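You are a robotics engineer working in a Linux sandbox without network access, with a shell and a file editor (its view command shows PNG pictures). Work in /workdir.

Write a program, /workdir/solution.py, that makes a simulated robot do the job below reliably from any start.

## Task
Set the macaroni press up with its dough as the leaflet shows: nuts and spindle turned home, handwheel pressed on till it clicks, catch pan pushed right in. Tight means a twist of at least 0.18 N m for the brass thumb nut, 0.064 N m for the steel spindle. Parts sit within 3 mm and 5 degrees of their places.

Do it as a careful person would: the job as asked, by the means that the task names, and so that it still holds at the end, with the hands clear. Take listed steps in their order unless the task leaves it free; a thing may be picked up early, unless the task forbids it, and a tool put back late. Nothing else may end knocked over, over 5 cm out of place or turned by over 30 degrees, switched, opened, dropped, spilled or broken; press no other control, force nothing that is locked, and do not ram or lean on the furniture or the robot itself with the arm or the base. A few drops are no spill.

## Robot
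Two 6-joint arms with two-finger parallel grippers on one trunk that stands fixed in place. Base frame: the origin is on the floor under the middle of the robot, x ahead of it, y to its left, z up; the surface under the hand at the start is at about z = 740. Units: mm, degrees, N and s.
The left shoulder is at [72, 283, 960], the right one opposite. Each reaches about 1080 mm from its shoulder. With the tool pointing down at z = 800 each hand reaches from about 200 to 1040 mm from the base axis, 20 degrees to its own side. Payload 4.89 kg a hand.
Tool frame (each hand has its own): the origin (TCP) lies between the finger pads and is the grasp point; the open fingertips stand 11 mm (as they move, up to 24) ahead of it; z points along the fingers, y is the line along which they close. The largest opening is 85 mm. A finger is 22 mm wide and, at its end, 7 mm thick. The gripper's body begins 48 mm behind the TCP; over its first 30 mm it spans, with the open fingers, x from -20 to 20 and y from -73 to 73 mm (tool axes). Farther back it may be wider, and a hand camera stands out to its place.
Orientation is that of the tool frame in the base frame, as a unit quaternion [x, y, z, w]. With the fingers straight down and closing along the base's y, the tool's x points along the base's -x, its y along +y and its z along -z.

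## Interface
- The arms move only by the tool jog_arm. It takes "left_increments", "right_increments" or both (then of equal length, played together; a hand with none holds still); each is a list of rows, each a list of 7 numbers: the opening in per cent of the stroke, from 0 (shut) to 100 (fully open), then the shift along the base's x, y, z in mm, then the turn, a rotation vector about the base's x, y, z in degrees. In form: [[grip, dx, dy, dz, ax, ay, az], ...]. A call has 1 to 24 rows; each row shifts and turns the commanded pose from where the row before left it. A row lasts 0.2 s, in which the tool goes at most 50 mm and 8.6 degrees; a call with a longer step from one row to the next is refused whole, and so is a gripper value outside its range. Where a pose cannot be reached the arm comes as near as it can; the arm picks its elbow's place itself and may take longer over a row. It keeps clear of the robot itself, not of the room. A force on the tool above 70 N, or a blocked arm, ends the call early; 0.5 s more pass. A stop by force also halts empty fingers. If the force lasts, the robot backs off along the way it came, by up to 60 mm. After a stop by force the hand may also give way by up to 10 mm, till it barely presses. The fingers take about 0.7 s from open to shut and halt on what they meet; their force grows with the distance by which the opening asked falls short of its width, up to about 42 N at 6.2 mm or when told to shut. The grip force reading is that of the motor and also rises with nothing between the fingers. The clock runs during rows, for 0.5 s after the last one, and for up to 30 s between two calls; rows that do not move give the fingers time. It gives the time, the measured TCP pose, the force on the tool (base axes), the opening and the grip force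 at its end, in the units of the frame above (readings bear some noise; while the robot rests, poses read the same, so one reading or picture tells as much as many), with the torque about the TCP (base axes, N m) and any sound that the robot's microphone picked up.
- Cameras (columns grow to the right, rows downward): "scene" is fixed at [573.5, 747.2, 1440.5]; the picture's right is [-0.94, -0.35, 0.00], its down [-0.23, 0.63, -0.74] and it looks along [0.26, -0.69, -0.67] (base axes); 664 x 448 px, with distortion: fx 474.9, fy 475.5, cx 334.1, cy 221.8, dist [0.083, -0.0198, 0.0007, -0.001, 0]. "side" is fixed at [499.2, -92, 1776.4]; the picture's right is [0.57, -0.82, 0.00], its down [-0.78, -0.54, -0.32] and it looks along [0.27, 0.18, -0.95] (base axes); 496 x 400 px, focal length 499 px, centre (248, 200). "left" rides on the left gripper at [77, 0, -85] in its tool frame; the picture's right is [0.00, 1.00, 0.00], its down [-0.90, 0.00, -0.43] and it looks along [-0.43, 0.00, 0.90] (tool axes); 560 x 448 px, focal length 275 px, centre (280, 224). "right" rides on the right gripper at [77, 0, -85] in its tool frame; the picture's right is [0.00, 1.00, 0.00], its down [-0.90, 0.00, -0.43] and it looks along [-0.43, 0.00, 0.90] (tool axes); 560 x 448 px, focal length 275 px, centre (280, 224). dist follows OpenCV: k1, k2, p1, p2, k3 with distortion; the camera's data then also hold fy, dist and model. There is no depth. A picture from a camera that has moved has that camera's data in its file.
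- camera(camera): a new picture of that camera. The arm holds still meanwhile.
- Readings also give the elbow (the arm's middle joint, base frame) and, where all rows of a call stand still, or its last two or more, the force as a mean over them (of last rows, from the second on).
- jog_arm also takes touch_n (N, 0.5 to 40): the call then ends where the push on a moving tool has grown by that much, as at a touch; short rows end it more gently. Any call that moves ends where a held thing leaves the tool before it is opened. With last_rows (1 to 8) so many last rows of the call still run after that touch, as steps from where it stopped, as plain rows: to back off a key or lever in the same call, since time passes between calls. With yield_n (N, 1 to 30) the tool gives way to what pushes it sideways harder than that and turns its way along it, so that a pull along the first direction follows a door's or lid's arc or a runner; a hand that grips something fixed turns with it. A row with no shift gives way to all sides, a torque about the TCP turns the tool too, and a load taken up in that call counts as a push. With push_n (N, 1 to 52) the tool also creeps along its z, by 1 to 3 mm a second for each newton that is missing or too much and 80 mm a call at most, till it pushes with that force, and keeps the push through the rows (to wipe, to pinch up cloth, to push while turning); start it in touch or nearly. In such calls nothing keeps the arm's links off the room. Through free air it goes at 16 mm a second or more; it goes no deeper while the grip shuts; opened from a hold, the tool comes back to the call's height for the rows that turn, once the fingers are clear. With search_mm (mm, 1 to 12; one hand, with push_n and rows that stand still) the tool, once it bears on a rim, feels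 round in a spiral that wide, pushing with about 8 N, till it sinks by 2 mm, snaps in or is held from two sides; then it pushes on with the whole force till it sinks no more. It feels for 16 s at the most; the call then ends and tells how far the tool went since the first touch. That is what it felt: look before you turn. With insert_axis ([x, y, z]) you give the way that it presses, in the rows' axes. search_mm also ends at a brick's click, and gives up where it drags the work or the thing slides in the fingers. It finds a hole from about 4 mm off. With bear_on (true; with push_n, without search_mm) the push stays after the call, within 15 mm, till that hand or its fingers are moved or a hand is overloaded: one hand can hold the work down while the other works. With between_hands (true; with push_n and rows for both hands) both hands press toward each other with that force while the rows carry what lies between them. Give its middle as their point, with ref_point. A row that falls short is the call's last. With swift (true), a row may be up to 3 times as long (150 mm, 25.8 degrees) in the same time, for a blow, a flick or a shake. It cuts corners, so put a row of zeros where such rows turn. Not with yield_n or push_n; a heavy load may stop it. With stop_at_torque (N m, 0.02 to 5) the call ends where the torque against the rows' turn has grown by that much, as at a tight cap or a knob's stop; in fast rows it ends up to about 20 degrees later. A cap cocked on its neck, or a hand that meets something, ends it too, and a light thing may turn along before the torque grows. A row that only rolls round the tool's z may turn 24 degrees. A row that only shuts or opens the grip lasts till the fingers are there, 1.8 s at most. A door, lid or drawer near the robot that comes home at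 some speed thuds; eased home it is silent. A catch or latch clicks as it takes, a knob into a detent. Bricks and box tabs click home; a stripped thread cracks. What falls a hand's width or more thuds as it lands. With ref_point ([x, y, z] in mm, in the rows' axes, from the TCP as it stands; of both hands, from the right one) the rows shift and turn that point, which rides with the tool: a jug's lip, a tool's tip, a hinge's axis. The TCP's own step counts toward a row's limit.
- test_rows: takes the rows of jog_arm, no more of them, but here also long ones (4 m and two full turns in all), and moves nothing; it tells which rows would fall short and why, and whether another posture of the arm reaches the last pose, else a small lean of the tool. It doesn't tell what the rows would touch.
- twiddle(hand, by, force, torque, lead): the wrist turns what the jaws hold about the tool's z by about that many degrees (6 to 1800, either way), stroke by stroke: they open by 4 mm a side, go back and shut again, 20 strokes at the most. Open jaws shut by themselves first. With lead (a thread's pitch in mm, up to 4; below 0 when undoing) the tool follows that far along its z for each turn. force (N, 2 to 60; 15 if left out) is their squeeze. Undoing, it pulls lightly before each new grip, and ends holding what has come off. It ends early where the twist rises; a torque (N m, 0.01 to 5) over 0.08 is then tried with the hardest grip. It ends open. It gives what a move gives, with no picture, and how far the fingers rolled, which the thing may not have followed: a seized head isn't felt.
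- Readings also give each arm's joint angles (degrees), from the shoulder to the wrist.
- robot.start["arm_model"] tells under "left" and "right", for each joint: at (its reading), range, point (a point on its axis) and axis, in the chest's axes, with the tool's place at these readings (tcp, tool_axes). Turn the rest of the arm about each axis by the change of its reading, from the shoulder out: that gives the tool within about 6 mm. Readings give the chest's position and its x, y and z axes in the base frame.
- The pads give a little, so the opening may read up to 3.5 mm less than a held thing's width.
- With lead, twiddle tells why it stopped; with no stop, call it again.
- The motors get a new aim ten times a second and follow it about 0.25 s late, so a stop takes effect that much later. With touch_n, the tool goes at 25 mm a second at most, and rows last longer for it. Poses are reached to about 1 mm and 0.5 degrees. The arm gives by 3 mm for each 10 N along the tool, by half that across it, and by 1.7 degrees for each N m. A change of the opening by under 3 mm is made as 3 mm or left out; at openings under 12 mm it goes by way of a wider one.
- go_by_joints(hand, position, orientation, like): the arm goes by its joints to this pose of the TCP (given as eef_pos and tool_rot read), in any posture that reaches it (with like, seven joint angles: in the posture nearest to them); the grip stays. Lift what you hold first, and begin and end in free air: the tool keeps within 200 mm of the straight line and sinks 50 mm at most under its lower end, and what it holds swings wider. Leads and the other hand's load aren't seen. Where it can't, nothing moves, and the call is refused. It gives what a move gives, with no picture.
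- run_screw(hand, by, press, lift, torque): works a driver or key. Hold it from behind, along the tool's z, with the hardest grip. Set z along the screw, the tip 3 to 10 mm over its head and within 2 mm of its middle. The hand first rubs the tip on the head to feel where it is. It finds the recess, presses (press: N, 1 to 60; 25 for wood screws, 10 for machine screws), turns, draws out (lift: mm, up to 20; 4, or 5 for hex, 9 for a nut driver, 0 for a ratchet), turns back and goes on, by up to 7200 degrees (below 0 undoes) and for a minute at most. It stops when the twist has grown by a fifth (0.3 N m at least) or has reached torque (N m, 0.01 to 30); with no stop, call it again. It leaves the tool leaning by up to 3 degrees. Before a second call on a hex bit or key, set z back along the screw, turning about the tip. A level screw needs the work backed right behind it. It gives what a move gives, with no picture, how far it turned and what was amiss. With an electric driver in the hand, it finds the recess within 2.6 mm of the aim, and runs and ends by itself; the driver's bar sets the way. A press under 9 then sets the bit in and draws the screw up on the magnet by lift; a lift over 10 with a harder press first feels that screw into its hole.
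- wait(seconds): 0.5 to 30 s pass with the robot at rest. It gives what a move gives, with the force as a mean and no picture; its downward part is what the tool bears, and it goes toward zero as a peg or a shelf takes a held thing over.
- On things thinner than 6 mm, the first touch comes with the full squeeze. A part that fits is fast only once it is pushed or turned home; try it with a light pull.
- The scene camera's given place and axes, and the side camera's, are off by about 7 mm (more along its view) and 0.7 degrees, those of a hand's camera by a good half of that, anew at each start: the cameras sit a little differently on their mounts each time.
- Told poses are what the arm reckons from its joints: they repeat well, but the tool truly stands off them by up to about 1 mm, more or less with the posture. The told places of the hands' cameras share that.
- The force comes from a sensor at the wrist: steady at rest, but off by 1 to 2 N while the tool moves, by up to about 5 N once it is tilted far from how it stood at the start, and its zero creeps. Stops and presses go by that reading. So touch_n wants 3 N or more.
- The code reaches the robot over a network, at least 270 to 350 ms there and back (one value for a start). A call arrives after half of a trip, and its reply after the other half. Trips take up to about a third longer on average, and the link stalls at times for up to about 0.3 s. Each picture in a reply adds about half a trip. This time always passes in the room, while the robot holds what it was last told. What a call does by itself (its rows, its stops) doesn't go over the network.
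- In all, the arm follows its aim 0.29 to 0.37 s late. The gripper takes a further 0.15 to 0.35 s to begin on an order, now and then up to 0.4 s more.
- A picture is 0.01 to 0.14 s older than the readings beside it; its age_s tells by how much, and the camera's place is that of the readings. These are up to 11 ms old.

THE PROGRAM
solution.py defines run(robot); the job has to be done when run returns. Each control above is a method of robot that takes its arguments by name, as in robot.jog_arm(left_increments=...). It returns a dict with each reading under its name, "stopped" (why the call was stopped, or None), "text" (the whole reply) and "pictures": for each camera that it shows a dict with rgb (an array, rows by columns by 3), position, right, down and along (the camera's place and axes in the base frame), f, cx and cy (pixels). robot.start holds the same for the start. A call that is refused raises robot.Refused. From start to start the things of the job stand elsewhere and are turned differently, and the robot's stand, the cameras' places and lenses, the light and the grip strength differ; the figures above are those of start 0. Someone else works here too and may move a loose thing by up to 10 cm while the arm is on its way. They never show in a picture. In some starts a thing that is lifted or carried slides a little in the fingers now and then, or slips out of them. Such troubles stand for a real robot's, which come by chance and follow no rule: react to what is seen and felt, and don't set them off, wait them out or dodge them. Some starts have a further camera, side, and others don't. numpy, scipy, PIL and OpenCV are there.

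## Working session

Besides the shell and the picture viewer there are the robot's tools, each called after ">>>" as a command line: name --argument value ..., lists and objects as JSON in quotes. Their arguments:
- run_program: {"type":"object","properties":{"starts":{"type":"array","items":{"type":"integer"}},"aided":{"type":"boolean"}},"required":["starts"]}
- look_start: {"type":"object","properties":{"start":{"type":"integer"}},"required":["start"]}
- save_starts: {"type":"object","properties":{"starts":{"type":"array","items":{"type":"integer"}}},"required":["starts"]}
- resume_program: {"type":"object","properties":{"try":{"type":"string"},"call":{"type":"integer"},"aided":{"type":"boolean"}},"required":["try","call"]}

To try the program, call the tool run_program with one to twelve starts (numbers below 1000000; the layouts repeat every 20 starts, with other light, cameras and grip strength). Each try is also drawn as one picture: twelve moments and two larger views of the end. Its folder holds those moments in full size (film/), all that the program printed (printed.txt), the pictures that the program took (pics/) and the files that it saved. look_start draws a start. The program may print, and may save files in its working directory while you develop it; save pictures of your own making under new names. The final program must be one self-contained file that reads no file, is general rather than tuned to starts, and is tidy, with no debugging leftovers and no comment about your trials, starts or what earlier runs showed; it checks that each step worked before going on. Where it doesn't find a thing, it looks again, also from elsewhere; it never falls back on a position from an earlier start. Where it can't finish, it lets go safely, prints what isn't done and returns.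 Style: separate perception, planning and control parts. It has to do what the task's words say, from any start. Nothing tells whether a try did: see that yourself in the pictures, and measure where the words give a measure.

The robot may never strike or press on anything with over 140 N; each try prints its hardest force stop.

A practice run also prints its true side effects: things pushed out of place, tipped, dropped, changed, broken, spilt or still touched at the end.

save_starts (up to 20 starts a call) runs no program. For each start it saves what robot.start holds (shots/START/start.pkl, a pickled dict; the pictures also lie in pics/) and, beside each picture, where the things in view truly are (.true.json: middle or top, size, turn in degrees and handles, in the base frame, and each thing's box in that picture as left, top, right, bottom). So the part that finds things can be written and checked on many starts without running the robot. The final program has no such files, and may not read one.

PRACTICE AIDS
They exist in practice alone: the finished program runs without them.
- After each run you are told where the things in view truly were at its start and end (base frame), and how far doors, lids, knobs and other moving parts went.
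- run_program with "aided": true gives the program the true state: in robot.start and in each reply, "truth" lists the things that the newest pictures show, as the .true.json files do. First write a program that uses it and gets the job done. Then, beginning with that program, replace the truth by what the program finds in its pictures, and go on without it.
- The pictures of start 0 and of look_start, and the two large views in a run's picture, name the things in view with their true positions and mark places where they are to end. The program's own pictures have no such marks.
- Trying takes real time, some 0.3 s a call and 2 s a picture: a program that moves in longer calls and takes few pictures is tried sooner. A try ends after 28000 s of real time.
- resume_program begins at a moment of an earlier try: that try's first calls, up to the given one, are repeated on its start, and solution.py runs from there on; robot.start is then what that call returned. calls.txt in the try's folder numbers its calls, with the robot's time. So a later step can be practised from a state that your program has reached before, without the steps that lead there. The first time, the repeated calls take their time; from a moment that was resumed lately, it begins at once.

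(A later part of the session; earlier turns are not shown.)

```bash
cd /workdir && ls runs/013_start13; cut -c1-230 runs/013_start13/log.txt | head -150
```

```text
calls.txt
film
film.png
log.txt
pics
pics.pkl
printed.txt
solution.py
   3.4   jog l n13  p[ 430.3  419.6 1039.5] roll21 w85.0/85 ff0.1 F[-0.2  0.5  0.1] Mz0.0  
   6.4   jog r n10  p[ 699.9   -0.3 1044.8] roll23 w85.0/85 ff0.0 F[-0.4  0.2  0.3] Mz0.01  
   6.4  look #0 r [-0.1  0.4  0.2]
   6.4  search stand [0] ['0.75 [623.6  15.9 740.5] y-169 t0.0', '0.28 [615.9  55.6 740.3] y12 t0.0', '0.27 [585.2   8.2 740.1] y-169 t0.0']
  11.7   jog r n15  p[ 638.4   42.  1000.3] roll-32 w85.0/85 ff0.1 F[0.  0.1 0.1] Mz0.01  
  11.7  look #1 r [ 0.   0.3 -0. ]
  16.1   jog r n14  p[ 693.4   15.7 1029.6] roll22 w85.0/85 ff0.1 F[-0.1  0.4 -0.2] Mz0.0  
  16.1  look #2 r [-0.1  0.2  0.2]
  20.7   jog r n15  p[ 638.5  -10.4 1000. ] roll84 w85.0/85 ff0.1 F[-0.3 -0.2  0.9] Mz0.0  
  20.7  look #3 r [0.  0.4 0. ]
  20.7  calibrate [625.2  12.6 740.3] y-168 t0.0 0.79 [-0.89 -1.34  2.62  0.29 -0.2  -0.31]
  26.2   jog r n19  p[ 575.5 -316.5 1044.9] roll-3 w85.0/85 ff0.1 F[0.2 0.  0.4] Mz-0.01  
  26.2  look #4 r [-0.1 -0.1  0.2]
  29.1   jog r n7  p[ 735.3 -287.2 1044.7] roll0 w85.0/85 ff0.0 F[-0.3  0.1  0. ] Mz0.0  
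  29.1  look #5 r [ 0.  -0.1  0. ]
  32.3   jog r n8  p[ 655.2 -158.4 1045.8] roll12 w85.0/85 ff0.0 F[-0.2 -0.3 -0.1] Mz0.0  
  32.3  look #6 r [-0.   0.1  0.1]
  32.3  search leaflet [4, 5, 6] ['0.65 [808.4  70.3 740.2] y-94 t55.0', '0.43 [810.8  90.6 740. ] y-103 t55.0', '0.39 [807.3  50.2 740.1] y-94 t55.0']
  32.3  search bridge [4, 5, 6] ['0.82 [ 551.1 -210.5  751. ] y90 t0.7', '0.49 [ 551.7 -230.   750.5] y90 t4.5', '0.22 [595.4 -59.9 751.6] y28 t8.1']
  32.3  search nut [4, 5, 6] ['0.87 [ 610.  -340.9  740.3] y-0 t1.9', '0.85 [ 638.  -182.1  750.3] y0 t0.7']
  32.3  search spindle [4, 5, 6] ['0.68 [ 725.5 -266.5  750. ] y30 t3.6', '0.45 [ 641.8 -482.7  746.1] y46 t1.5', '0.36 [ 590.3 -518.8  735.6] y10 t5.2']
  32.3  search handwheel [4, 5, 6] ['0.87 [ 692.8 -113.6  747.7] y-91 t10.9', '0.36 [ 693.4 -142.8  736.9] y80 t49.8']
  32.3 == right side: done
  40.2   jog r n13  p[ 430.4 -419.5 1040. ] roll-21 w85.0/85 ff0.0 F[ 0.3 -0.1  0.3] Mz-0.01  
  44.6   jog l n17  p[ 640.   -13.9 1000.8] roll34 w85.0/85 ff0.1 F[0.  0.  0.4] Mz0.0  
  44.6  look #7 l [-0.4 -0.2  0.2]
  48.9   jog l n14  p[ 695.    12.6 1029.6] roll-21 w85.0/85 ff0.0 F[-0.3 -0.4 -0.9] Mz-0.02  
  48.9  look #8 l [-0.7 -0.   0.4]
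  53.4   jog l n15  p[640.   38.3 999.9] roll-82 w85.0/85 ff0.1 F[ 0.5 -0.1  0.5] Mz0.0  
  53.4  look #9 l [-0.4  0.2  0.1]
  53.4  calibrate [625.9  13.4 739.7] y-168 t0.0 0.78 [ 1.53 -2.64 -1.44  0.23 -0.09  0.16]
  59.2   jog l n21  p[ 576.1  342.6 1045.3] roll6 w85.0/85 ff0.1 F[-0.3 -0.1 -0.4] Mz-0.01  
  59.2  look #10 l [-0.5 -0.  -0.2]
  62.4   jog l n8  p[ 735.9  313.9 1044.6] roll2 w85.0/85 ff0.0 F[-0.5  0.5  0. ] Mz-0.01  
  62.4  look #11 l [-0.4  0.1  0.3]
  65.5   jog l n8  p[ 655.3  183.1 1045.3] roll-10 w85.0/85 ff0.1 F[ 0.3  1.  -0.1] Mz0.0  
  65.5  look #12 l [ 0.1 -0.1  0.2]
  65.5  search die [10, 11, 12] ['0.81 [548.8 230.6 749.2] y0 t1.3']
  65.5  search barrel [10, 11, 12] ['0.71 [740.4 226.4 748.8] y-0 t0.1']
  65.5  search dough [10, 11, 12] ['0.74 [532.2 323.4 748. ] y-0 t0.7', '0.26 [503.1 335.  760.8] y102 t89.0', '0.13 [543.3 291.5 766.1] y166 t93.4']
  65.5  search plunger [10, 11, 12] ['0.93 [623.1 212.7 748.9] y135 t0.7']
  65.5  search pan [10, 11, 12] ['0.83 [680.5 340.  750.2] y-133 t0.7', '0.32 [781.2 269.8 738.7] y-11 t9.3', '0.26 [781.  292.4 743.5] y-6 t12.0']
  65.5 == left side: done
  65.5  grasp 0.11 lean 15 spare 20 [636.6 381.1 780.4] y137 t164.3
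  65.5  pan turn 9
  76.0   jog l n16  p[549.4 230.7 892. ] roll-46 w85.0/85 ff0.1 F[0.  0.2 0.2] Mz0.0  
  76.0  look #13 l [-0.4  0.3  0.4]
  80.3   jog l n14  p[548.4 230.8 893.2] roll34 w85.0/85 ff0.1 F[0.1 0.4 0.2] Mz-0.01  
  80.3  look #14 l [-0.1 -0.  -0.1]
  80.3  search die [13, 14] ['0.78 [548.8 230.6 749. ] y-0 t2.0']
  80.3  examine die 0.77 [548.5 230.3 748.8] y0 t0.0 [548.5 230.3 756.8] [([547.0, 230.0, 757.0], -92.0, 0)]
  80.3  grasp 0.03 lean 0 spare 20 [548.5 230.3 775.2] y150 t180.0
  84.4   jog l n10  p[548.6 230.6 824.9] roll24 w73.3/73 ff0.0 F[0.3 0.2 0.5] Mz0.0  
  84.4  look #15 l [-0.3  0.1  0.2]
  84.4  examine die 0.75 [548.5 230.3 748.8] y0 t0.0 [548.5 230.3 756.8] [([547.0, 230.0, 757.0], -92.0, 0)]
  86.8   jog l n4  p[548.  230.4 817.5] roll23 w73.3/73 ff0.1 F[0.  0.8 0.4] Mz0.0  
  88.4   jog l n3  p[549.3 229.8 816.5] roll24 w73.3/73 ff0.1 F[0.  0.8 0. ] Mz0.0  
  89.9   jog l n3  p[547.8 230.4 817.5] roll23 w73.3/73 ff0.0 F[0.3 0.  0.3] Mz-0.01  
  93.9   jog l n15 {'touch_n': 5.0} p[547.9 230.3 775.4] roll24 w73.3/73 ff0.1 F[0.  0.5 0. ] Mz0.0  
  95.3   jog l n2  p[548.  230.3 775.5] roll24 w73.3/73 ff0.1 F[ 0.   0.7 -0.1] Mz0.0  
  97.6   jog l n1  p[548.  230.3 775.6] roll23 w50.7/0 ff30.8 F[ 0.5  0.6 -0.2] Mz0.0  
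  99.0   jog l n2  p[548.  230.3 775.6] roll23 w50.7/0 ff30.4 F[0.1 0.7 0. ] Mz0.0  
 101.1   jog l n6  p[547.9 230.5 800.6] roll23 w50.7/0 ff30.9 F[-0.2  0.2 -2.5] Mz-0.02  
 101.1  plan_seating 0.71 [ 0.  0. 66.] y180 t0.0
 105.8   jog l n18  p[625.2  12.9 972.9] roll-6 w50.7/0 ff30.8 F[-0.3  0.5 -2.4] Mz-0.01  
 105.8  look #16 l [-0.2  0.1  0.1]
 105.8  held die 0.81 [0. 0. 0. 0. 0. 0.] at [625.4  13.  954.3] [([625.0, 13.0, 954.0], -80.0, 0)]
 105.8  stand [625.6  13.6 739.8] y-168 t0.0 0.82
 109.7   jog l n12  p[625.3  14.1 848.9] roll-6 w50.7/0 ff30.4 F[ 0.4  0.2 -2.1] Mz0.0  
 109.7  look #17 l [-0.3 -0.3  0.3]
 109.7  held die 0.85 [0. 0. 0. 0. 0. 0.] at [625.6  13.9 830.5] [([625.0, 14.0, 831.0], -80.0, 0)]
 109.7  stand [625.7  13.2 739.7] y-168 t0.0 0.85
 111.8   jog l n3  p[625.9  13.2 848.1] roll-6 w50.7/0 ff30.7 F[ 0.1  0.3 -1.9] Mz-0.01  
 113.5   jog l n3  p[624.9  12.7 848.4] roll-7 w50.7/0 ff30.8 F[ 0.1  0.9 -2.8] Mz-0.01  
 115.1   jog l n3  p[625.   12.8 848.6] roll-6 w50.7/0 ff30.6 F[-0.1  0.3 -2.7] Mz0.0  
 118.2   jog l n10 {'touch_n': 5} p[625.4  13.  832.4] roll-6 w50.7/0 ff31.1 F[ 0.2  0.1 -1.5] Mz-0.01 stopped in row 10 (left hand): the force on the tool changed by as much as was asked; the commanded pose now lies on the row's 
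 118.2  lowered die [ 0.2 -0.1 -0. ] [([625.0, 13.0, 814.0], -80.0, 0)]
 119.8   jog l n1  p[625.4  13.  832.5] roll-6 w67.1/67 ff0.1 F[0.2 0.1 0.5] Mz-0.01  
 122.1   jog l n6  p[624.9  13.1 857.4] roll-6 w67.1/67 ff0.1 F[ 0.4  0.9 -0.3] Mz-0.02  
 124.0   jog l n5  p[625.9  13.6 897. ] roll-6 w85.0/85 ff0.1 F[-0.1  0.  -0.5] Mz-0.02  
 124.0  look #18 l [-0.6 -0.2  0.1]
 124.0  stand [625.5  13.3 739.9] y-168 t0.0 0.75
 124.0  seat check die True [([625.0, 13.0, 814.0], -80.0, 0)]
 124.0 == die: done
 128.6   jog l n15  p[740.3 226.1 902.6] roll-45 w85.0/85 ff0.1 F[ 0.4 -0.1  0.4] Mz-0.01  
 128.6  look #19 l [-0.2  0.3  0.2]
 133.1   jog l n14  p[740.2 226.1 901.9] roll35 w85.0/85 ff0.2 F[ 0.3  0.2 -0.3] Mz-0.01  
 133.1  look #20 l [-0.1 -0.4  0.3]
 133.1  search barrel [19, 20] ['0.76 [740.1 226.4 749.5] y0 t0.4']
 133.1  examine barrel 0.73 [740.7 226.1 748.7] y-0 t0.0 [740.7 226.1 786.2] [([739.0, 226.0, 786.0], -64.0, 0)]
 133.1  grasp 0.00 lean 0 spare 20 [740.7 226.1 817.4] y180 t180.0
 137.4   jog l n11  p[740.5 226.1 867.9] roll-5 w80.3/80 ff0.1 F[0.6 0.3 0.6] Mz0.0  
 137.4  look #21 l [-0.2 -0.2  0.2]
 137.4  examine barrel 0.74 [740.7 226.1 748.9] y-0 t0.0 [740.7 226.1 786.4] [([739.0, 226.0, 786.0], -64.0, 0)]
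 139.9   jog l n4  p[740.8 226.  859.8] roll-5 w80.3/80 ff0.1 F[0.1 0.5 0.4] Mz0.0  
 143.9   jog l n15 {'touch_n': 5.0} p[741.1 226.3 817.4] roll-5 w80.3/80 ff0.2 F[0.3 0.4 0.3] Mz0.0  
 145.2   jog l n2  p[741.1 226.3 817.5] roll-5 w80.3/80 ff0.1 F[0.3 0.4 0.4] Mz-0.01  
 147.6   jog l n1  p[741.2 226.5 817.5] roll-5 w60.1/0 ff30.5 F[-0.3  0.7  0.3] Mz-0.01  
 148.9   jog l n2  p[741.2 226.5 817.5] roll-5 w60.1/0 ff31.1 F[-0.1  0.4  0.1] Mz0.0  
 151.1   jog l n6  p[741.1 226.  842.5] roll-5 w60.1/0 ff31.3 F[ 0.1  0.6 -3.7] Mz-0.02  
 151.1  plan_seating 0.04 [ 0.  0. 70.] y165 t0.0
 156.6   jog l n22  p[ 625.9   13.5 1015.5] roll-22 w60.1/0 ff30.9 F[-0.3  0.1 -2.6] Mz-0.01  
 156.6  look #22 l [-0.4 -0.2  0.2]
 156.6  held barrel 0.85 [0. 0. 0. 0. 0. 0.] at [625.   13.1 984.5] [([624.0, 14.0, 985.0], -67.0, 0)]
 156.6  stand [625.9  13.4 739.9] y-168 t0.0 0.82
 160.4   jog l n11  p[625.9  13.7 903.1] roll-22 w60.1/0 ff31.2 F[ 0.1 -0.1 -2.8] Mz-0.01  
 160.4  look #23 l [-0.   0.1 -0.1]
 160.4  held barrel 0.84 [0. 0. 0. 0. 0. 0.] at [625.6  13.7 871.9] [([624.0, 14.0, 872.0], -67.0, 0)]
 160.4  stand [625.7  13.3 739.8] y-168 t0.0 0.82
 162.5   jog l n3  p[626.3  13.9 902.1] roll-21 w60.1/0 ff31.1 F[ 0.2  0.6 -2.7] Mz-0.02  
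 164.1   jog l n3  p[625.9  12.4 902.2] roll-22 w60.1/0 ff30.7 F[-0.6  0.1 -3.1] Mz-0.02  
 165.7   jog l n3  p[625.3  13.4 902.1] roll-22 w60.1/0 ff31.0 F[-0.1  0.6 -3.2] Mz-0.01  
 169.7   jog l n14 {'touch_n': 5} p[626.8  13.8 878.5] roll-21 w60.1/0 ff30.9 F[-0.1  0.  -1.7] Mz-0.03 stopped in row 14 (left hand): the force on the tool changed by as much as was asked; the commanded pose now lies on the row's
 169.7  lowered barrel [0.8 0.4 0.1] [([625.0, 14.0, 848.0], -67.0, 0)]
 171.2   jog l n1  p[626.8  13.8 878.6] roll-21 w74.5/74 ff0.2 F[-0.1  0.2  0.6] Mz-0.01  
 173.4   jog l n6  p[626.6  13.7 903.6] roll-21 w74.5/74 ff0.1 F[ 0.3 -0.2 -0.9] Mz-0.02  
 175.3   jog l n5  p[625.8  13.3 929.3] roll-21 w85.0/85 ff0.0 F[-0.3  0.8 -0.5] Mz-0.03  
 175.3  look #24 l [-0.2  0.2  0.3]
 175.3  stand [625.9  13.3 739.8] y-168 t0.1 0.69
 175.3  seat check barrel True [([625.0, 14.0, 847.0], -67.0, 0)]
 175.3 == barrel: done
 179.7   jog l n14  p[532.1 323.2 893.1] roll-35 w85.0/85 ff0.1 F[0.  0.1 0. ] Mz-0.01  
 179.7  look #25 l [-0.2  0.1  0.4]
 184.0   jog l n14  p[532.  323.2 892.4] roll45 w85.0/85 ff0.0 F[ 0.8  0.8 -0.4] Mz-0.02  
 184.0  look #26 l [ 0.  -0.3  0.1]
 184.0  search dough [25, 26] ['0.78 [532.1 322.6 749.1] y-0 t0.7', '0.25 [537.9 372.2 760.8] y-2 t90.3']
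 184.0  examine dough 0.71 [532.1 322.7 747.3] y-0 t0.0 [532.1 322.7 774.8] [([531.0, 323.0, 776.0], -17.0, 0)]
 184.0  grasp 0.00 lean 0 spare 20 [532.1 322.7 810.8] y180 t180.0
 188.4   jog l n11  p[532.4 322.5 860.3] roll4 w67.1/67 ff0.0 F[-0.2  0.2  0.4] Mz-0.02  
 188.4  look #27 l [-0.2 -0.2  0.3]
 188.4  examine dough 0.70 [532.  322.6 747.4] y-0 t0.0 [532.  322.6 774.9] [([531.0, 323.0, 776.0], -17.0, 0)]
 190.8   jog l n4  p[531.3 322.2 853.4] roll4 w67.1/67 ff0.0 F[0.2 0.4 0.1] Mz-0.01  
 192.4   jog l n3  p[532.3 322.7 852.5] roll5 w67.1/67 ff0.2 F[-0.5  0.2 -0.1] Mz-0.01  
 193.9   jog l n3  p[532.4 322.3 853.7] roll4 w67.1/67 ff0.1 F[-0.3  0.4 -0.2] Mz-0.03  
 197.9   jog l n15 {'touch_n': 5.0} p[532.3 322.3 809.5] roll4 w67.1/67 ff0.1 F[0.1 0.5 0.6] Mz-0.01  
 199.3   jog l n2  p[532.3 322.3 809.5] roll4 w67.1/67 ff0.0 F[-0.1  0.4  0.9] Mz-0.02  
 201.0   jog l n1  p[532.3 322.3 810.6] roll4 w41.7/40 ff3.0 F[0.4 0.3 2.7] Mz-0.03  
 202.4   jog l n2  p[532.3 322.3 810.6] roll4 w41.7/40 ff3.2 F[0.6 0.7 2.8] Mz-0.02  
 204.6   jog l n6  p[532.5 322.5 834.4] roll4 w41.7/40 ff3.3 F[ 0.4  0.6 -1.2] Mz-0.03  
 204.6  plan_seating 1.04 [  0.   0. 105.] y165 t0.0
 209.9   jog l n21  p[ 625.8   13.2 1009.6] roll-22 w41.7/40 ff2.8 F[-0.7  0.2 -1.7] Mz-0.03  
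 209.9  look #28 l [-0.4  0.1  0. ]
 209.9  held dough 0.46 [-6.05  0.2   4.4   0.05 -3.33 -0.  ] at [629.6  13.5 970.6] [([624.0, 14.0, 976.0], -20.0, 0)]
 209.9  stand [625.9  13.4 739.8] y-168 t0.1 0.83
 212.8   jog l n7  p[623.7  12.9 962.8] roll-21 w41.7/40 ff3.4 F[ 0.2 -0.1 -1.6] Mz-0.03  
 212.8  look #29 l [-0.1 -0.   0.3]
 212.8  held dough 0.49 [0. 0. 0. 0. 0. 0.] at [625.6  13.4 923.9] [([620.0, 14.0, 929.0], -20.0, 3)]
 212.8  stand [625.9  13.2 739.9] y-168 t0.1 0.82
 214.9   jog l n3  p[623.9  13.1 963.6] roll-21 w41.7/40 ff3.0 F[ 0.1  0.  -1. ] Mz-0.03  
 216.5   jog l n3  p[624.2  12.2 963.9] roll-21 w41.7/40 ff3.2 F[ 0.4 -0.2 -1.6] Mz-0.03  
```

View /workdir/runs/013_start13/film.png

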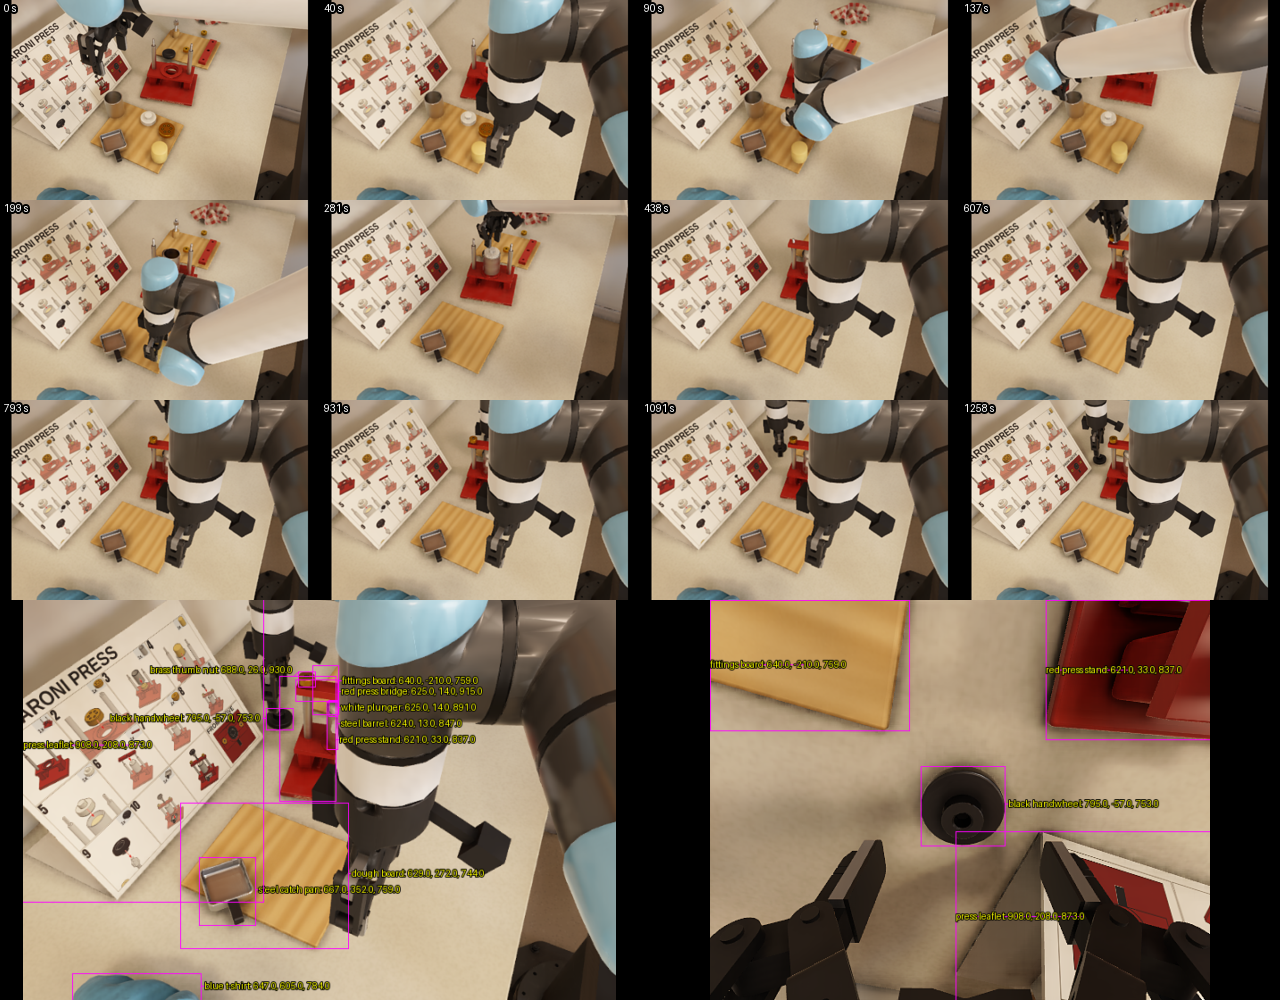

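```bash
cd /workdir && sed -n 150,330p runs/013_start13/log.txt | cut -c1-175
```

```text
 216.5   jog l n3  p[624.2  12.2 963.9] roll-21 w41.7/40 ff3.2 F[ 0.4 -0.2 -1.6] Mz-0.03  
 218.0   jog l n3  p[623.   12.7 963.4] roll-21 w41.7/40 ff3.3 F[ 0.5 -0.1 -0.8] Mz-0.03  
 225.2   jog l n26 {'touch_n': 3} p[623.5  12.6 911.9] roll-21 w41.7/40 ff2.8 F[-0.6  0.2 -0.7] Mz-0.02  
 226.6   jog l n2  p[623.5  12.6 911.9] roll-21 w41.7/40 ff3.3 F[-0.8  0.2 -0.8] Mz-0.02  
 226.6  lowered dough [-0.3 -0.   0.3] [([622.0, 13.0, 877.0], -20.0, 2)]
 228.3   jog l n1  p[623.5  12.6 912. ] roll-21 w61.2/61 ff0.1 F[-0.8  0.2  0.4] Mz-0.02  
 230.5   jog l n6  p[624.7  12.3 936.7] roll-21 w61.2/61 ff0.0 F[-0.3  0.  -0.6] Mz-0.03  
 232.7   jog l n6  p[625.8  13.3 921.8] roll-21 w85.0/85 ff0.1 F[0.5 0.4 0.2] Mz-0.02  
 232.7  look #30 l [-0.1  0.1  0.2]
 232.7  stand [625.8  13.4 740. ] y-168 t0.1 0.84
 232.7  seat check dough True [([626.0, 13.0, 849.0], -20.0, 0)]
 232.7 == dough: done
 236.7   jog l n12  p[622.5 212.6 892.5] roll-47 w85.0/85 ff0.1 F[0.1 0.5 0.2] Mz-0.01  
 236.7  look #31 l [-0.2  0.2  0.3]
 240.8   jog l n13  p[623.  212.4 892.7] roll33 w85.0/85 ff0.0 F[-0.1  0.5 -0.6] Mz-0.01  
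 240.8  look #32 l [-0.1 -0.1  0.1]
 240.8  search plunger [31, 32] ['0.94 [622.8 212.4 749.4] y-45 t0.2']
 240.8  examine plunger 0.94 [622.8 212.4 749.3] y-45 t0.3 [622.8 212.4 763.8] [([622.0, 212.0, 763.0], 29.0, 0)]
 240.8  grasp 0.00 lean 0 spare 20 [622.7 212.6 791.9] y180 t179.7
 245.2   jog l n12  p[622.9 212.8 842. ] roll-7 w44.1/44 ff0.0 F[0.  0.5 0.3] Mz-0.02  
 245.2  look #33 l [ 0.1 -0.1  0.1]
 245.2  examine plunger 0.88 [623.3 212.5 747.7] y-45 t0.0 [623.3 212.5 762.2] [([622.0, 212.0, 763.0], 29.0, 0)]
 247.7   jog l n4  p[623.9 212.8 832.1] roll-7 w44.1/44 ff0.1 F[0.2 0.4 0.2] Mz-0.02  
 249.3   jog l n3  p[622.8 212.2 832.1] roll-8 w44.1/44 ff0.0 F[ 0.1  0.6 -0.2] Mz-0.02  
 250.9   jog l n3  p[622.8 212.2 832. ] roll-8 w44.1/44 ff0.0 F[0.1 0.4 0. ] Mz-0.01  
 254.7   jog l n14 {'touch_n': 5.0} p[623.8 212.3 791. ] roll-7 w44.1/44 ff0.0 F[ 0.1 -0.1  0.1] Mz-0.01  
 256.1   jog l n2  p[623.9 212.3 791.1] roll-7 w44.1/44 ff0.0 F[ 0.2 -0.2  0.3] Mz-0.02  
 257.8   jog l n1  p[623.8 212.3 791.1] roll-7 w23.8/0 ff30.7 F[ 0.3 -0.1  0.1] Mz-0.01  
 259.2   jog l n2  p[623.9 212.3 791.1] roll-7 w23.8/0 ff30.9 F[ 0.1 -0.3  0.3] Mz-0.01  
 261.4   jog l n6  p[623.8 212.3 815.5] roll-7 w23.8/0 ff30.4 F[-0.5  0.3 -1.7] Mz-0.03  
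 261.4  plan_seating 0.03 [  0.   0. 137.] y105 t0.0
 265.9   jog l n17  p[626.   13.4 990.1] roll-6 w23.0/0 ff31.0 F[-0.1  0.8 -0.4] Mz-0.03  
 265.9  look #34 l [-0.2 -0.2  0.2]
 265.9  held plunger 0.83 [ 0.89 -0.17  1.78 -0.    2.11  0.  ] at [624.9  13.4 959.6] [([624.0, 14.0, 959.0], 10.0, 0)]
 265.9  stand [626.   13.5 740. ] y-168 t0.1 0.83
 268.8   jog l n7  p[625.7  13.2 942.6] roll-6 w23.0/0 ff30.7 F[0.1 0.3 0. ] Mz-0.03  
 268.8  look #35 l [-0.4  0.1  0.3]
 268.8  held plunger 0.83 [0. 0. 0. 0. 0. 0.] at [625.5  13.4 912.2] [([625.0, 13.0, 911.0], 10.0, 2)]
 268.8  stand [625.7  13.5 739.9] y-168 t0.1 0.85
 271.0   jog l n3  p[625.4  13.3 941.2] roll-6 w23.0/0 ff30.6 F[-0.5 -0.1 -0.1] Mz-0.01  
 272.6   jog l n3  p[625.   12.8 942.4] roll-6 w23.0/0 ff30.8 F[ 0.3  0.2 -0.4] Mz-0.03  
 274.1   jog l n3  p[625.3  14.2 942.2] roll-6 w23.0/0 ff30.7 F[-0.2  0.1 -0.5] Mz-0.03  
 277.7   jog l n12 {'touch_n': 5} p[625.6  13.4 922. ] roll-6 w23.0/0 ff30.5 F[ 0.   0.6 -0.5] Mz-0.01 stopped in row 12 (left hand): the force on the tool changed by as much 
 277.7  lowered plunger [ 0.3 -0.1 -0.1] [([624.0, 13.0, 891.0], 10.0, 0)]
 279.3   jog l n1  p[625.6  13.4 922.1] roll-6 w37.8/38 ff0.1 F[-0.2  0.6 -0.5] Mz-0.02  
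 281.5   jog l n6  p[624.2  14.1 947.1] roll-6 w37.8/38 ff0.0 F[-0.2  0.5 -0.6] Mz-0.04  
 283.4   jog l n5  p[625.8  13.4 950.4] roll-6 w85.0/85 ff0.1 F[ 0.1  0.3 -0.3] Mz-0.03  
 283.4  look #36 l [-0.3 -0.2  0.1]
 283.4  stand [625.9  13.4 739.8] y-168 t0.1 0.83
 283.4  seat check plunger True [([624.0, 13.0, 891.0], 10.0, 0)]
 283.4 == plunger: done
 288.4   jog l n17  p[ 429.9  419.7 1040. ] roll21 w85.0/85 ff0.1 F[ 0.   0.  -0.1] Mz-0.03  
 292.8   jog r n17  p[ 551.  -211.1  892.2] roll-31 w85.0/85 ff0.2 F[-0.3  0.4  0.9] Mz0.01  
 292.8  look #37 r [-0.2  0.4  0.5]
 297.1   jog r n14  p[ 551.2 -210.   892.2] roll49 w85.0/85 ff0.0 F[0.  0.7 0.9] Mz0.01  
 297.1  look #38 r [-0.1 -0.1 -0. ]
 297.1  search bridge [37, 38] ['0.84 [ 550.1 -210.6  750.1] y90 t2.2', '0.58 [ 555.9 -228.   740.5] y89 t11.8']
 297.1  examine bridge 0.81 [ 550.7 -210.7  749.2] y90 t0.0 [ 550.7 -210.7  756.2] [([550.0, -210.0, 756.0], -90.0, 0)]
 297.1  grasp 0.17 lean 0 spare 20 [ 550.7 -210.7  775.9] y-90 t180.0
 303.9   jog r n24  p[ 551.1 -210.1  825.9] roll-81 w50.3/50 ff0.1 F[-0.2  0.   0.9] Mz0.0  
 303.9  look #39 r [-0.3  0.3  0.1]
 303.9  examine bridge 0.82 [ 550.4 -210.6  749.6] y90 t0.0 [ 550.4 -210.6  756.6] [([550.0, -210.0, 756.0], -90.0, 0)]
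 306.4   jog r n4  p[ 550.  -210.6  818.8] roll-81 w50.3/50 ff0.0 F[-0.4  0.8  0.5] Mz0.0  
 307.9   jog r n3  p[ 551.2 -210.   818. ] roll-81 w50.3/50 ff0.0 F[-0.3  0.4  0.3] Mz0.0  
 309.5   jog r n3  p[ 550.9 -211.5  817.8] roll-82 w50.3/50 ff0.1 F[0.  0.7 0.3] Mz0.01  
 313.3   jog r n14 {'touch_n': 5.0} p[ 549.9 -209.4  776.1] roll-81 w50.3/50 ff0.0 F[-0.2  0.4  1. ] Mz0.0  
 314.6   jog r n2  p[ 550.  -209.4  776.3] roll-81 w50.3/50 ff0.0 F[-0.3  0.6  0.9] Mz-0.01  
 317.0   jog r n1  p[ 550.  -209.5  776.3] roll-81 w30.0/0 ff31.1 F[0.  0.6 0.9] Mz-0.02  
 318.4   jog r n2  p[ 549.9 -209.5  776.3] roll-81 w30.0/0 ff31.1 F[-0.4  0.5  1.1] Mz-0.02  
 320.6   jog r n6  p[ 550.8 -210.   801.4] roll-81 w30.0/0 ff30.8 F[ 0.3  0.6 -2.5] Mz-0.02  
 320.6  plan_seating 0.07 [  0.   0. 168.] y180 t0.0
 328.1   jog r n27  p[626.   14.2 973. ] roll15 w30.0/0 ff30.4 F[-0.1  0.8 -1.8] Mz0.01  
 328.1  look #40 r [0.2 0.2 0.1]
 328.1  held bridge 0.81 [-0.27  0.37  6.26  0.08 -0.54  0.26] at [625.1  14.1 947.2] [([624.0, 15.0, 946.0], -169.0, 0)]
 328.1  stand [625.4  12.5 740.2] y-168 t0.1 0.88
 330.4   jog r n4  p[626.6  13.3 980.1] roll15 w30.0/0 ff30.5 F[-0.1  0.8 -2.5] Mz0.0  
 331.9   jog r n3  p[626.2  11.7 980.4] roll15 w30.0/0 ff30.9 F[-0.9  0.6 -2.6] Mz0.0  
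 333.5   jog r n3  p[626.6  13.1 980.4] roll15 w30.0/0 ff30.3 F[-0.2  0.8 -2.5] Mz0.0  
 339.1   jog r n22 {'touch_n': 5} p[626.4  12.7 941.8] roll15 w30.0/0 ff31.2 F[ 0.2  0.8 -1.5] Mz0.03 stopped in row 22 (right hand): the force on the tool changed by as much 
 339.1  lowered bridge [-0.1 -0.   0.6] [([625.0, 14.0, 915.0], -169.0, 0)]
 340.9   jog r n1  p[626.3  12.7 941.8] roll15 w43.7/44 ff0.0 F[-0.2  0.6  0.4] Mz0.01  
 343.1   jog r n6  p[626.3  12.4 966.6] roll15 w43.7/44 ff0.1 F[-0.4  0.4  0.5] Mz0.0  
 345.5   jog r n4  p[625.2  13.1 967.4] roll15 w85.0/85 ff0.0 F[-0.4  0.6  0.6] Mz-0.01  
 345.5  look #41 r [-0.3  0.4 -0.1]
 345.5  stand [624.8  12.4 740.5] y-169 t0.1 0.58
 345.5  seat check bridge True [([625.0, 14.0, 915.0], -169.0, 0)]
 345.5 == bridge: done
 350.2   jog r n16  p[ 610.5 -340.9  892. ] roll34 w85.0/85 ff0.1 F[-0.7  0.9  0.9] Mz0.02  
 350.2  look #42 r [-0.5 -0.1  0.2]
 354.5   jog r n14  p[ 610.4 -340.8  893.2] roll-46 w85.0/85 ff0.0 F[-0.6  0.5  0.5] Mz0.0  
 354.5  look #43 r [-0.2  0.1 -0.1]
 354.5  search nut [42, 43] ['0.84 [ 609.8 -340.7  740.8] y0 t3.2']
 354.5  examine nut 0.83 [ 610.7 -341.   740.1] y-0 t0.0 [ 610.7 -341.   748.1] [([637.0, -181.0, 757.0], 2.0, 0), ([610.0, -340.0, 748.0], 52.0, 0)]
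 354.5  grasp 1.47 lean 0 spare 20 [ 610.7 -341.   773.9] y180 t180.0
 360.0   jog r n13  p[ 610.8 -340.7  823.8] roll-6 w48.0/48 ff0.0 F[-0.8  0.6  0.3] Mz0.0  
 360.0  look #44 r [-0.3  0.1  0.2]
 360.0  examine nut 0.81 [ 610.7 -340.7  740.1] y-0 t0.0 [ 610.7 -340.7  748.1] [([637.0, -181.0, 757.0], 2.0, 0), ([610.0, -340.0, 748.0], 52.0, 0)]
 362.5   jog r n4  p[ 610.9 -340.7  815.9] roll-6 w48.0/48 ff0.1 F[-0.2  0.9  0.6] Mz0.01  
 366.5   jog r n15 {'touch_n': 5.0} p[ 610.8 -340.9  773.5] roll-6 w48.0/48 ff0.0 F[-0.5  0.6  0.7] Mz0.01  
 367.9   jog r n2  p[ 610.8 -340.9  773.6] roll-6 w48.0/48 ff0.0 F[-0.2  0.3  0.9] Mz0.0  
 370.3   jog r n1  p[ 610.8 -340.9  773.5] roll-6 w27.7/0 ff31.0 F[-0.7  1.   1.2] Mz0.0  
 371.6   jog r n2  p[ 610.8 -340.9  773.5] roll-6 w27.7/0 ff30.8 F[-0.9  0.7  0.9] Mz0.01  
 373.8   jog r n6  p[ 610.8 -341.1  798.8] roll-6 w27.7/0 ff30.7 F[-0.3  0.4 -0.6] Mz-0.01  
 373.8  plan_seating 0.02 [ 64.   0. 189.] y-60 t0.0
 381.7   jog r n29  p[561.3   0.2 981. ] roll-103 w27.7/0 ff30.3 F[-0.4  1.1  0.5] Mz0.01  
 381.7  look #45 r [-0.6  0.2 -0.4]
 381.7  held nut 0.81 [0. 0. 0. 0. 0. 0.] at [560.7   0.3 955. ] [([637.0, -181.0, 757.0], 2.0, 0), ([561.0, 1.0, 955.0], -177.0, 0)]
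 381.7  stand [624.8  11.8 740.7] y-169 t0.1 0.79
 383.9   jog r n3  p[561.8  -0.7 980.9] roll-104 w27.7/0 ff31.0 F[-0.3  0.8  0.7] Mz0.0  
 385.5   jog r n3  p[561.8  -0.8 981.7] roll-104 w27.7/0 ff30.9 F[-0.3  0.9  0.1] Mz0.0  
 387.0   jog r n3  p[561.9  -0.7 980.4] roll-104 w27.7/0 ff30.5 F[-0.2  0.8  0. ] Mz0.0  
 390.3   jog r n11 {'touch_n': 5} p[562.1  -0.6 963.5] roll-104 w27.7/0 ff30.9 F[-0.3  1.1  0.5] Mz0.02 stopped in row 11 (right hand): the force on the tool changed by as muc
 390.3  lowered nut [0.2 0.2 0.3] [([637.0, -181.0, 757.0], 2.0, 0), ([562.0, 0.0, 937.0], -176.0, 0)]
 398.2   jog r n30 {'push_n': 5, 'stop_at_torque': 0.56} p[562.2  -1.1 962.8] roll128 w27.7/0 ff30.7 F[-1.1  1.2  3.4] Mz0.04  
 398.2  screw height 6.6 twist 0.04 [([637.0, -181.0, 757.0], 2.0, 0), ([562.0, 0.0, 937.0], -48.0, 0)]
 400.1   jog r n1  p[562.2  -1.2 960.4] roll128 w41.7/42 ff0.0 F[-0.3  0.5  1. ] Mz0.0  
 401.8   jog r n4  p[562.   -0.5 957.6] roll128 w41.7/42 ff0.1 F[-0.2  0.8  0.7] Mz0.01  
 403.4   jog r n3  p[561.9  -0.6 956.5] roll128 w41.7/42 ff0.0 F[-0.5  0.7  0.7] Mz0.0  
 405.1   jog r n3  p[562.2  -1.5 958.1] roll128 w41.7/42 ff0.1 F[-1.   0.5  0.6] Mz0.0  
 409.0   jog r n15  p[561.8  -1.7 957.6] roll-157 w41.7/42 ff0.1 F[-0.4  1.1  0.8] Mz0.0  
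 410.5   jog r n1  p[561.8  -1.2 957.7] roll-157 w27.7/0 ff31.3 F[-0.5  1.1  0.9] Mz0.0  
 414.6   jog r n15 {'stop_at_torque': 0.168} p[562.2  -1.8 956.5] roll135 w27.7/0 ff30.7 F[-1.   1.4  3.1] Mz0.02  
 414.6  screw height 5.4 twist 0.02 [([637.0, -181.0, 757.0], 2.0, 0), ([562.0, 0.0, 936.0], 19.0, 0)]
 416.1   jog r n1  p[562.1  -1.8 956.3] roll135 w41.7/42 ff0.1 F[-0.8  0.4  0.5] Mz-0.01  
 417.7   jog r n3  p[561.6  -0.6 955.4] roll135 w41.7/42 ff0.0 F[-0.2  0.1  0.7] Mz0.0  
 419.2   jog r n3  p[561.8  -0.7 956.3] roll135 w41.7/42 ff0.0 F[-0.1  0.6  0.1] Mz-0.01  
 420.8   jog r n3  p[561.8  -0.7 956.3] roll135 w41.7/42 ff0.1 F[-0.5  0.5  0.6] Mz-0.01  
 424.9   jog r n16  p[562.1  -0.7 955.8] roll-165 w41.7/42 ff0.0 F[-0.5  0.4  0.8] Mz0.0  
 427.2   jog r n1  p[562.3  -1.  955.9] roll-165 w27.7/0 ff30.6 F[ 0.  -1.1  0.8] Mz0.0  
 431.2   jog r n15 {'stop_at_torque': 0.168} p[562.5  -0.8 954.7] roll135 w27.7/0 ff30.9 F[-0.4  1.2  1.4] Mz0.02  
 431.2  screw height 4.2 twist 0.02 [([637.0, -181.0, 757.0], 2.0, 0), ([562.0, 0.0, 935.0], 80.0, 0)]
 432.8   jog r n1  p[562.5  -0.8 954.7] roll135 w41.7/42 ff0.0 F[-0.2  0.7  0.8] Mz0.0  
 434.4   jog r n3  p[561.5  -1.3 954.5] roll135 w41.7/42 ff0.1 F[-0.5  1.   0.2] Mz0.0  
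 436.0   jog r n3  p[561.5  -1.3 954.5] roll135 w41.7/42 ff0.1 F[-0.1  0.9  0.3] Mz0.0  
 437.6   jog r n3  p[562.1   0.1 954.6] roll135 w41.7/42 ff0.0 F[-0.2  0.8  0.9] Mz0.01  
 441.7   jog r n16  p[562.3  -0.2 954.5] roll-165 w41.7/42 ff0.0 F[-0.8  1.   0.7] Mz0.0  
 443.9   jog r n1  p[562.5  -1.1 954.7] roll-165 w26.1/0 ff30.6 F[ 0.6 -1.5  0.8] Mz0.01  
 448.0   jog r n16 {'stop_at_torque': 0.168} p[562.4  -0.9 953.5] roll135 w26.1/0 ff30.5 F[ 0.2 -3.4  2.9] Mz0.04  
 448.0  screw height 3.0 twist 0.04 [([637.0, -181.0, 757.0], 2.0, 0), ([562.0, 0.0, 934.0], 140.0, 0)]
 450.0   jog r n1  p[562.4  -1.  953.5] roll135 w42.1/42 ff0.1 F[-0.4  0.3  0.9] Mz0.01  
 451.6   jog r n3  p[562.   -0.2 953.6] roll135 w42.1/42 ff0.1 F[-0.5  0.1  0.9] Mz0.02  
 453.1   jog r n3  p[561.2  -0.7 953.5] roll135 w42.1/42 ff0.0 F[-0.4  1.   0.6] Mz0.0  
 454.7   jog r n3  p[562.7  -1.2 953.2] roll135 w42.1/42 ff0.1 F[-0.2  0.7  0.6] Mz-0.01  
 458.9   jog r n16  p[562.6  -1.2 952.7] roll-165 w42.1/42 ff0.1 F[-0.9  1.   0.8] Mz0.0  
 461.3   jog r n1  p[562.6  -1.  952.8] roll-165 w27.7/0 ff30.9 F[-1.3  2.2  0.9] Mz0.01  
 465.3   jog r n15 {'stop_at_torque': 0.168} p[562.6  -0.9 951.9] roll135 w27.7/0 ff30.7 F[-0.1  1.   1. ] Mz0.03  
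 465.3  screw height 2.1 twist 0.03 [([637.0, -181.0, 757.0], 2.0, 0), ([562.0, 0.0, 933.0], -160.0, 0)]
 466.8   jog r n1  p[562.6  -0.9 951.9] roll135 w41.7/42 ff0.1 F[-0.4  0.7  1. ] Mz0.01  
 468.4   jog r n3  p[561.5  -1.3 951.8] roll135 w41.7/42 ff0.2 F[-0.1  1.1  0.9] Mz0.0  
 469.9   jog r n3  p[562.2  -0.9 953. ] roll135 w41.7/42 ff0.2 F[-0.1  0.5  0.8] Mz0.0  
 471.5   jog r n3  p[561.4  -1.2 952.8] roll135 w41.7/42 ff0.1 F[-0.3  0.7  0.7] Mz0.0  
 475.8   jog r n16  p[561.7  -0.7 952.5] roll-165 w41.7/42 ff0.1 F[-0.9  0.8  1.1] Mz0.0  
 477.9   jog r n1  p[561.7  -0.9 952.5] roll-165 w27.7/0 ff30.8 F[-0.2 -0.1  1.3] Mz0.01  
 482.1   jog r n16 {'stop_at_torque': 0.168} p[562.2  -1.6 951.5] roll135 w27.7/0 ff30.0 F[ 0.5 -1.6  2.9] Mz0.04  
 482.1  screw height 1.1 twist 0.04 [([637.0, -181.0, 757.0], 2.0, 0), ([562.0, 0.0, 931.0], -100.0, 0)]
 483.8   jog r n1  p[562.1  -0.6 950.4] roll135 w41.7/42 ff0.0 F[-0.3  0.8  0.6] Mz0.0  
 485.4   jog r n3  p[561.2  -0.9 952.4] roll135 w41.7/42 ff0.0 F[-0.2  0.9  0.6] Mz0.01  
 487.0   jog r n3  p[562.1  -0.6 951.2] roll135 w41.7/42 ff0.0 F[-0.1  0.7  1. ] Mz0.0  
 488.6   jog r n3  p[562.4  -1.5 951.3] roll135 w41.7/42 ff0.0 F[-0.5  1.1  0.9] Mz0.0  
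 492.7   jog r n16  p[562.4  -1.4 951.8] roll-165 w41.7/42 ff0.1 F[-0.4  0.6  1.2] Mz0.0  
 495.2   jog r n1  p[562.5  -0.9 951.9] roll-164 w26.1/0 ff31.2 F[-0.2  2.1  0.9] Mz0.01  
 499.2   jog r n15 {'stop_at_torque': 0.168} p[562.3  -0.9 951. ] roll135 w26.1/0 ff31.0 F[-0.7  0.2  4.4] Mz0.03  
 499.2  screw height 0.2 twist 0.03 [([637.0, -181.0, 757.0], 2.0, 0), ([562.0, 0.0, 930.0], -40.0, 0)]
 500.8   jog r n1  p[562.3  -0.9 949.8] roll135 w42.1/42 ff0.1 F[-0.2  0.7  1.3] Mz0.0  
 502.4   jog r n3  p[561.6  -1.5 950.8] roll135 w42.1/42 ff0.0 F[-0.4  0.8  0.6] Mz0.0  
 504.0   jog r n3  p[562.6  -1.1 950.9] roll135 w42.1/42 ff0.0 F[-0.6  0.6  0.8] Mz0.01  
 505.5   jog r n3  p[561.   -0.4 950.8] roll135 w42.1/42 ff0.0 F[-0.2  0.9  0.7] Mz0.0  
 509.8   jog r n16  p[561.3  -0.5 950.5] roll-164 w42.1/42 ff0.1 F[-0.4  1.1  0.3] Mz0.0  
 512.0   jog r n1  p[561.4  -1.2 950.7] roll-164 w27.7/0 ff30.9 F[ 0.3 -1.9  0.9] Mz0.0  
 514.6   jog r n15 {'stop_at_torque': 0.168} p[561.7  -1.4 950.2] roll-16 w27.3/0 ff31.3 F[-4.5 -2.8  1.9] Mz0.0 stopped in row 10 (right hand): the torque grew by the amount 
 514.6  screw height -0.3 twist 0.00 [([637.0, -181.0, 757.0], 2.0, 0), ([562.0, 0.0, 930.0], -170.0, 0)]
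 516.2   jog r n3  p[562.2  -0.9 950.4] roll-13 w27.3/0 ff30.6 F[-3.1 -0.7  1.6] Mz0.0  
 516.2  screw height -0.1 twist 0.00 [([637.0, -181.0, 757.0], 2.0, 0), ([562.0, 0.0, 930.0], -169.0, 0)]
 517.8   jog r n3  p[562.9  -0.2 950.4] roll-10 w26.1/0 ff30.7 F[-2.   0.8  1. ] Mz-0.04  
 517.8  screw height -0.1 twist -0.04 [([637.0, -181.0, 757.0], 2.0, 0), ([562.0, 0.0, 930.0], -165.0, 0)]
 519.4   jog r n3  p[562.9  -0.2 950.4] roll-8 w26.1/0 ff31.0 F[-0.3  0.5  1.3] Mz0.02  
 519.4  screw height -0.1 twist 0.02 [([637.0, -181.0, 757.0], 2.0, 0), ([562.0, 0.0, 930.0], -167.0, 0)]
 521.0   jog r n3  p[563.   -0.3 950.3] roll-4 w26.1/0 ff31.1 F[-0.3  1.   0.9] Mz0.03  
 521.0  screw height -0.2 twist 0.03 [([637.0, -181.0, 757.0], 2.0, 0), ([562.0, 0.0, 930.0], -171.0, 0)]
 522.6   jog r n3  p[563.   -0.3 950.3] roll-2 w26.1/0 ff30.7 F[-2.  -0.3  1.8] Mz0.02  
 522.6  screw height -0.2 twist 0.02 [([637.0, -181.0, 757.0], 2.0, 0), ([562.0, 0.0, 930.0], -173.0, 0)]
```

```bash
cd /workdir && cat > lg.sh <<'E'
#!/bin/bash
# lg.sh run from to [pattern to drop]
awk -v a=$2 -v b=$3 '$1+0>=a && $1+0<=b' runs/$1/log.txt | grep -v -E "${4:-XXXX}" | sed -e 's/stopped in row/ROW/; s/(right hand)//; s/(left hand)//; s/  */ /g; s/; the commanded.*//; s/the force on the tool changed by.*/TOUCH/; s/the torque grew.*/TORQUE/' | cut -c1-${W:-170}
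E
chmod +x lg.sh; ./lg.sh 013_start13 523 540; echo ...;  ./lg.sh 013_start13 540 760 'jog r n[34] p.*ff0|screw height|stand|look' | tail -32
```

```text
 524.1 jog r n3 p[563. -0.3 950.3] roll1 w26.1/0 ff30.7 F[-0.3 0.9 0.6] Mz0.03 
 524.1 screw height -0.2 twist 0.03 [([637.0, -181.0, 757.0], 2.0, 0), ([562.0, 0.0, 930.0], -176.0, 0)]
 525.7 jog r n3 p[563. -0.4 950.3] roll4 w26.1/0 ff30.8 F[0.6 1.3 0.8] Mz0.05 
 525.7 screw height -0.2 twist 0.05 [([637.0, -181.0, 757.0], 2.0, 0), ([562.0, 0.0, 930.0], -179.0, 0)]
 527.3 jog r n3 p[563.1 -0.4 950.3] roll7 w26.1/0 ff30.7 F[-1.1 0.6 2.1] Mz0.15 
 527.3 screw height -0.2 twist 0.15 [([637.0, -181.0, 757.0], 2.0, 0), ([562.0, 0.0, 930.0], 178.0, 0)]
 528.8 jog r n3 p[563.1 -0.5 950.3] roll10 w26.1/0 ff30.5 F[-1.3 0.4 1.8] Mz0.2 
 528.8 screw height -0.2 twist 0.20 [([637.0, -181.0, 757.0], 2.0, 0), ([562.0, 0.0, 930.0], 175.0, 0)]
 530.5 jog r n1 p[562.9 0.2 950.3] roll10 w42.1/42 ff0.0 F[-0.3 0.7 0.8] Mz-0.01 
 532.1 jog r n3 p[562.2 -1.3 950.5] roll10 w42.1/42 ff0.0 F[-0.5 1.2 0.9] Mz0.0 
 533.7 jog r n3 p[561.8 -0.3 950.4] roll10 w42.1/42 ff0.0 F[-0.3 0.8 0.7] Mz-0.01 
 535.3 jog r n3 p[561.5 -1.8 950.6] roll10 w42.1/42 ff0.1 F[-0.3 1.3 0.9] Mz0.01 
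 538.2 jog r n10 p[561.8 -1.7 950.5] roll-155 w42.1/42 ff0.0 F[-0.8 1.2 1.3] Mz-0.02 
...
 701.2 jog r n16 p[688.2 25.1 952.6] roll-165 w42.5/42 ff0.2 F[0. 0.4 1. ] Mz0.01 
 702.8 jog r n1 p[688.2 25.3 952.6] roll-165 w26.1/0 ff30.3 F[-0.4 1.9 1. ] Mz0.0 
 707.0 jog r n16 {'stop_at_torque': 0.168} p[687.8 25.6 951.6] roll135 w26.1/0 ff30.7 F[-2. 2.4 2.5] Mz0.02 
 708.5 jog r n1 p[688.3 24.6 950.7] roll135 w42.1/42 ff0.1 F[-0.4 0.9 1. ] Mz0.01 
 710.1 jog r n3 p[687.7 25.5 951.6] roll136 w42.1/42 ff0.0 F[-0.6 0.5 1.2] Mz0.0 
 711.7 jog r n3 p[687.7 25.5 951.1] roll135 w42.1/42 ff0.1 F[-0.5 0.9 0.7] Mz0.01 
 713.3 jog r n3 p[687.8 25.6 950.9] roll136 w42.1/42 ff0.0 F[-0.8 0.8 0.7] Mz0.0 
 717.5 jog r n16 p[688.2 25.3 950.7] roll-164 w42.1/42 ff0.1 F[-1.2 0.9 0.8] Mz0.01 
 719.0 jog r n1 p[688.2 25.1 950.8] roll-164 w27.7/0 ff30.3 F[-0.3 -0.1 1.1] Mz0.0 
 721.5 jog r n15 {'stop_at_torque': 0.168} p[688. 26. 950.4] roll-43 w27.3/0 ff30.6 F[-0.3 4.8 1.2] Mz0.0 ROW 8 : TORQUE
 723.1 jog r n3 p[687.9 25.5 950.4] roll-42 w26.9/0 ff31.1 F[1.4 3. 1.3] Mz-0.01 
 724.6 jog r n3 p[687.9 25.1 950.4] roll-39 w26.1/0 ff30.8 F[-0.8 0.9 0.9] Mz0.01 
 726.2 jog r n3 p[687.9 25.1 950.4] roll-36 w26.1/0 ff31.1 F[-0.7 1. 1. ] Mz0.0 
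 727.8 jog r n3 p[687.9 25.2 950.4] roll-33 w26.1/0 ff30.9 F[-0.4 1.3 1.5] Mz0.01 
 729.3 jog r n3 p[687.8 25.2 950.4] roll-30 w26.1/0 ff30.6 F[-0.3 1.9 0.8] Mz0.04 
 730.9 jog r n3 p[687.8 25.2 950.4] roll-27 w26.1/0 ff30.2 F[-1.5 0.4 1.6] Mz0.04 
 732.5 jog r n3 p[687.8 25.2 950.4] roll-24 w26.1/0 ff30.5 F[-1.3 1.1 1.5] Mz0.11 
 734.0 jog r n3 p[687.8 25.2 950.4] roll-21 w26.1/0 ff30.6 F[-1.2 0.7 1.7] Mz0.11 
 735.6 jog r n3 p[687.8 25.2 950.4] roll-18 w26.1/0 ff31.0 F[0.4 1. 1. ] Mz0.17 
 737.1 jog r n1 p[687.8 25.2 950.4] roll-18 w42.1/42 ff0.0 F[-0.1 0.7 1.2] Mz0.01 
 738.7 jog r n3 p[687.8 25.2 950.4] roll-18 w42.1/42 ff0.0 F[-0.3 1.2 1.1] Mz0.01 
 740.2 jog r n3 p[687.4 25.2 951.4] roll-18 w42.1/42 ff0.0 F[-0.3 1.1 1. ] Mz0.01 
 741.8 jog r n3 p[688.5 25.4 950.4] roll-18 w42.1/42 ff0.0 F[-0.8 1. 1.2] Mz0.0 
 744.5 jog r n9 p[688.4 25.4 950.5] roll-168 w42.1/42 ff0.1 F[-0.5 1.2 0.7] Mz0.0 
 746.3 jog r n1 p[688.4 25.3 950.5] roll-168 w27.7/0 ff30.9 F[ 0.2 -0.5 1.2] Mz-0.07 
 747.7 jog r n16 {'stop_at_torque': 0.168} p[688.2 25. 950.5] roll-146 w26.1/0 ff31.1 F[-2. 1.2 1. ] Mz-0.39 ROW 3 : TORQUE
 749.2 jog r n3 p[688.3 25. 950.5] roll-144 w26.1/0 ff30.7 F[-0.1 0.3 1.6] Mz0.36 
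 750.8 jog r n1 p[688.2 25. 950.5] roll-144 w42.1/42 ff0.1 F[-0.7 0.6 1.4] Mz0.0 
 752.9 jog r n6 p[688.1 25. 975.5] roll-144 w42.1/42 ff0.0 F[-0.4 1. 1.1] Mz0.01 
 755.3 jog r n4 p[688.8 25.5 983.5] roll-144 w85.0/85 ff0.1 F[-1.2 0.8 0.8] Mz-0.01 
 755.3 seat check nut True [([687.0, 26.0, 930.0], 103.0, 0), ([562.0, 0.0, 930.0], 168.0, 0)]
 755.3 == nut: done
```

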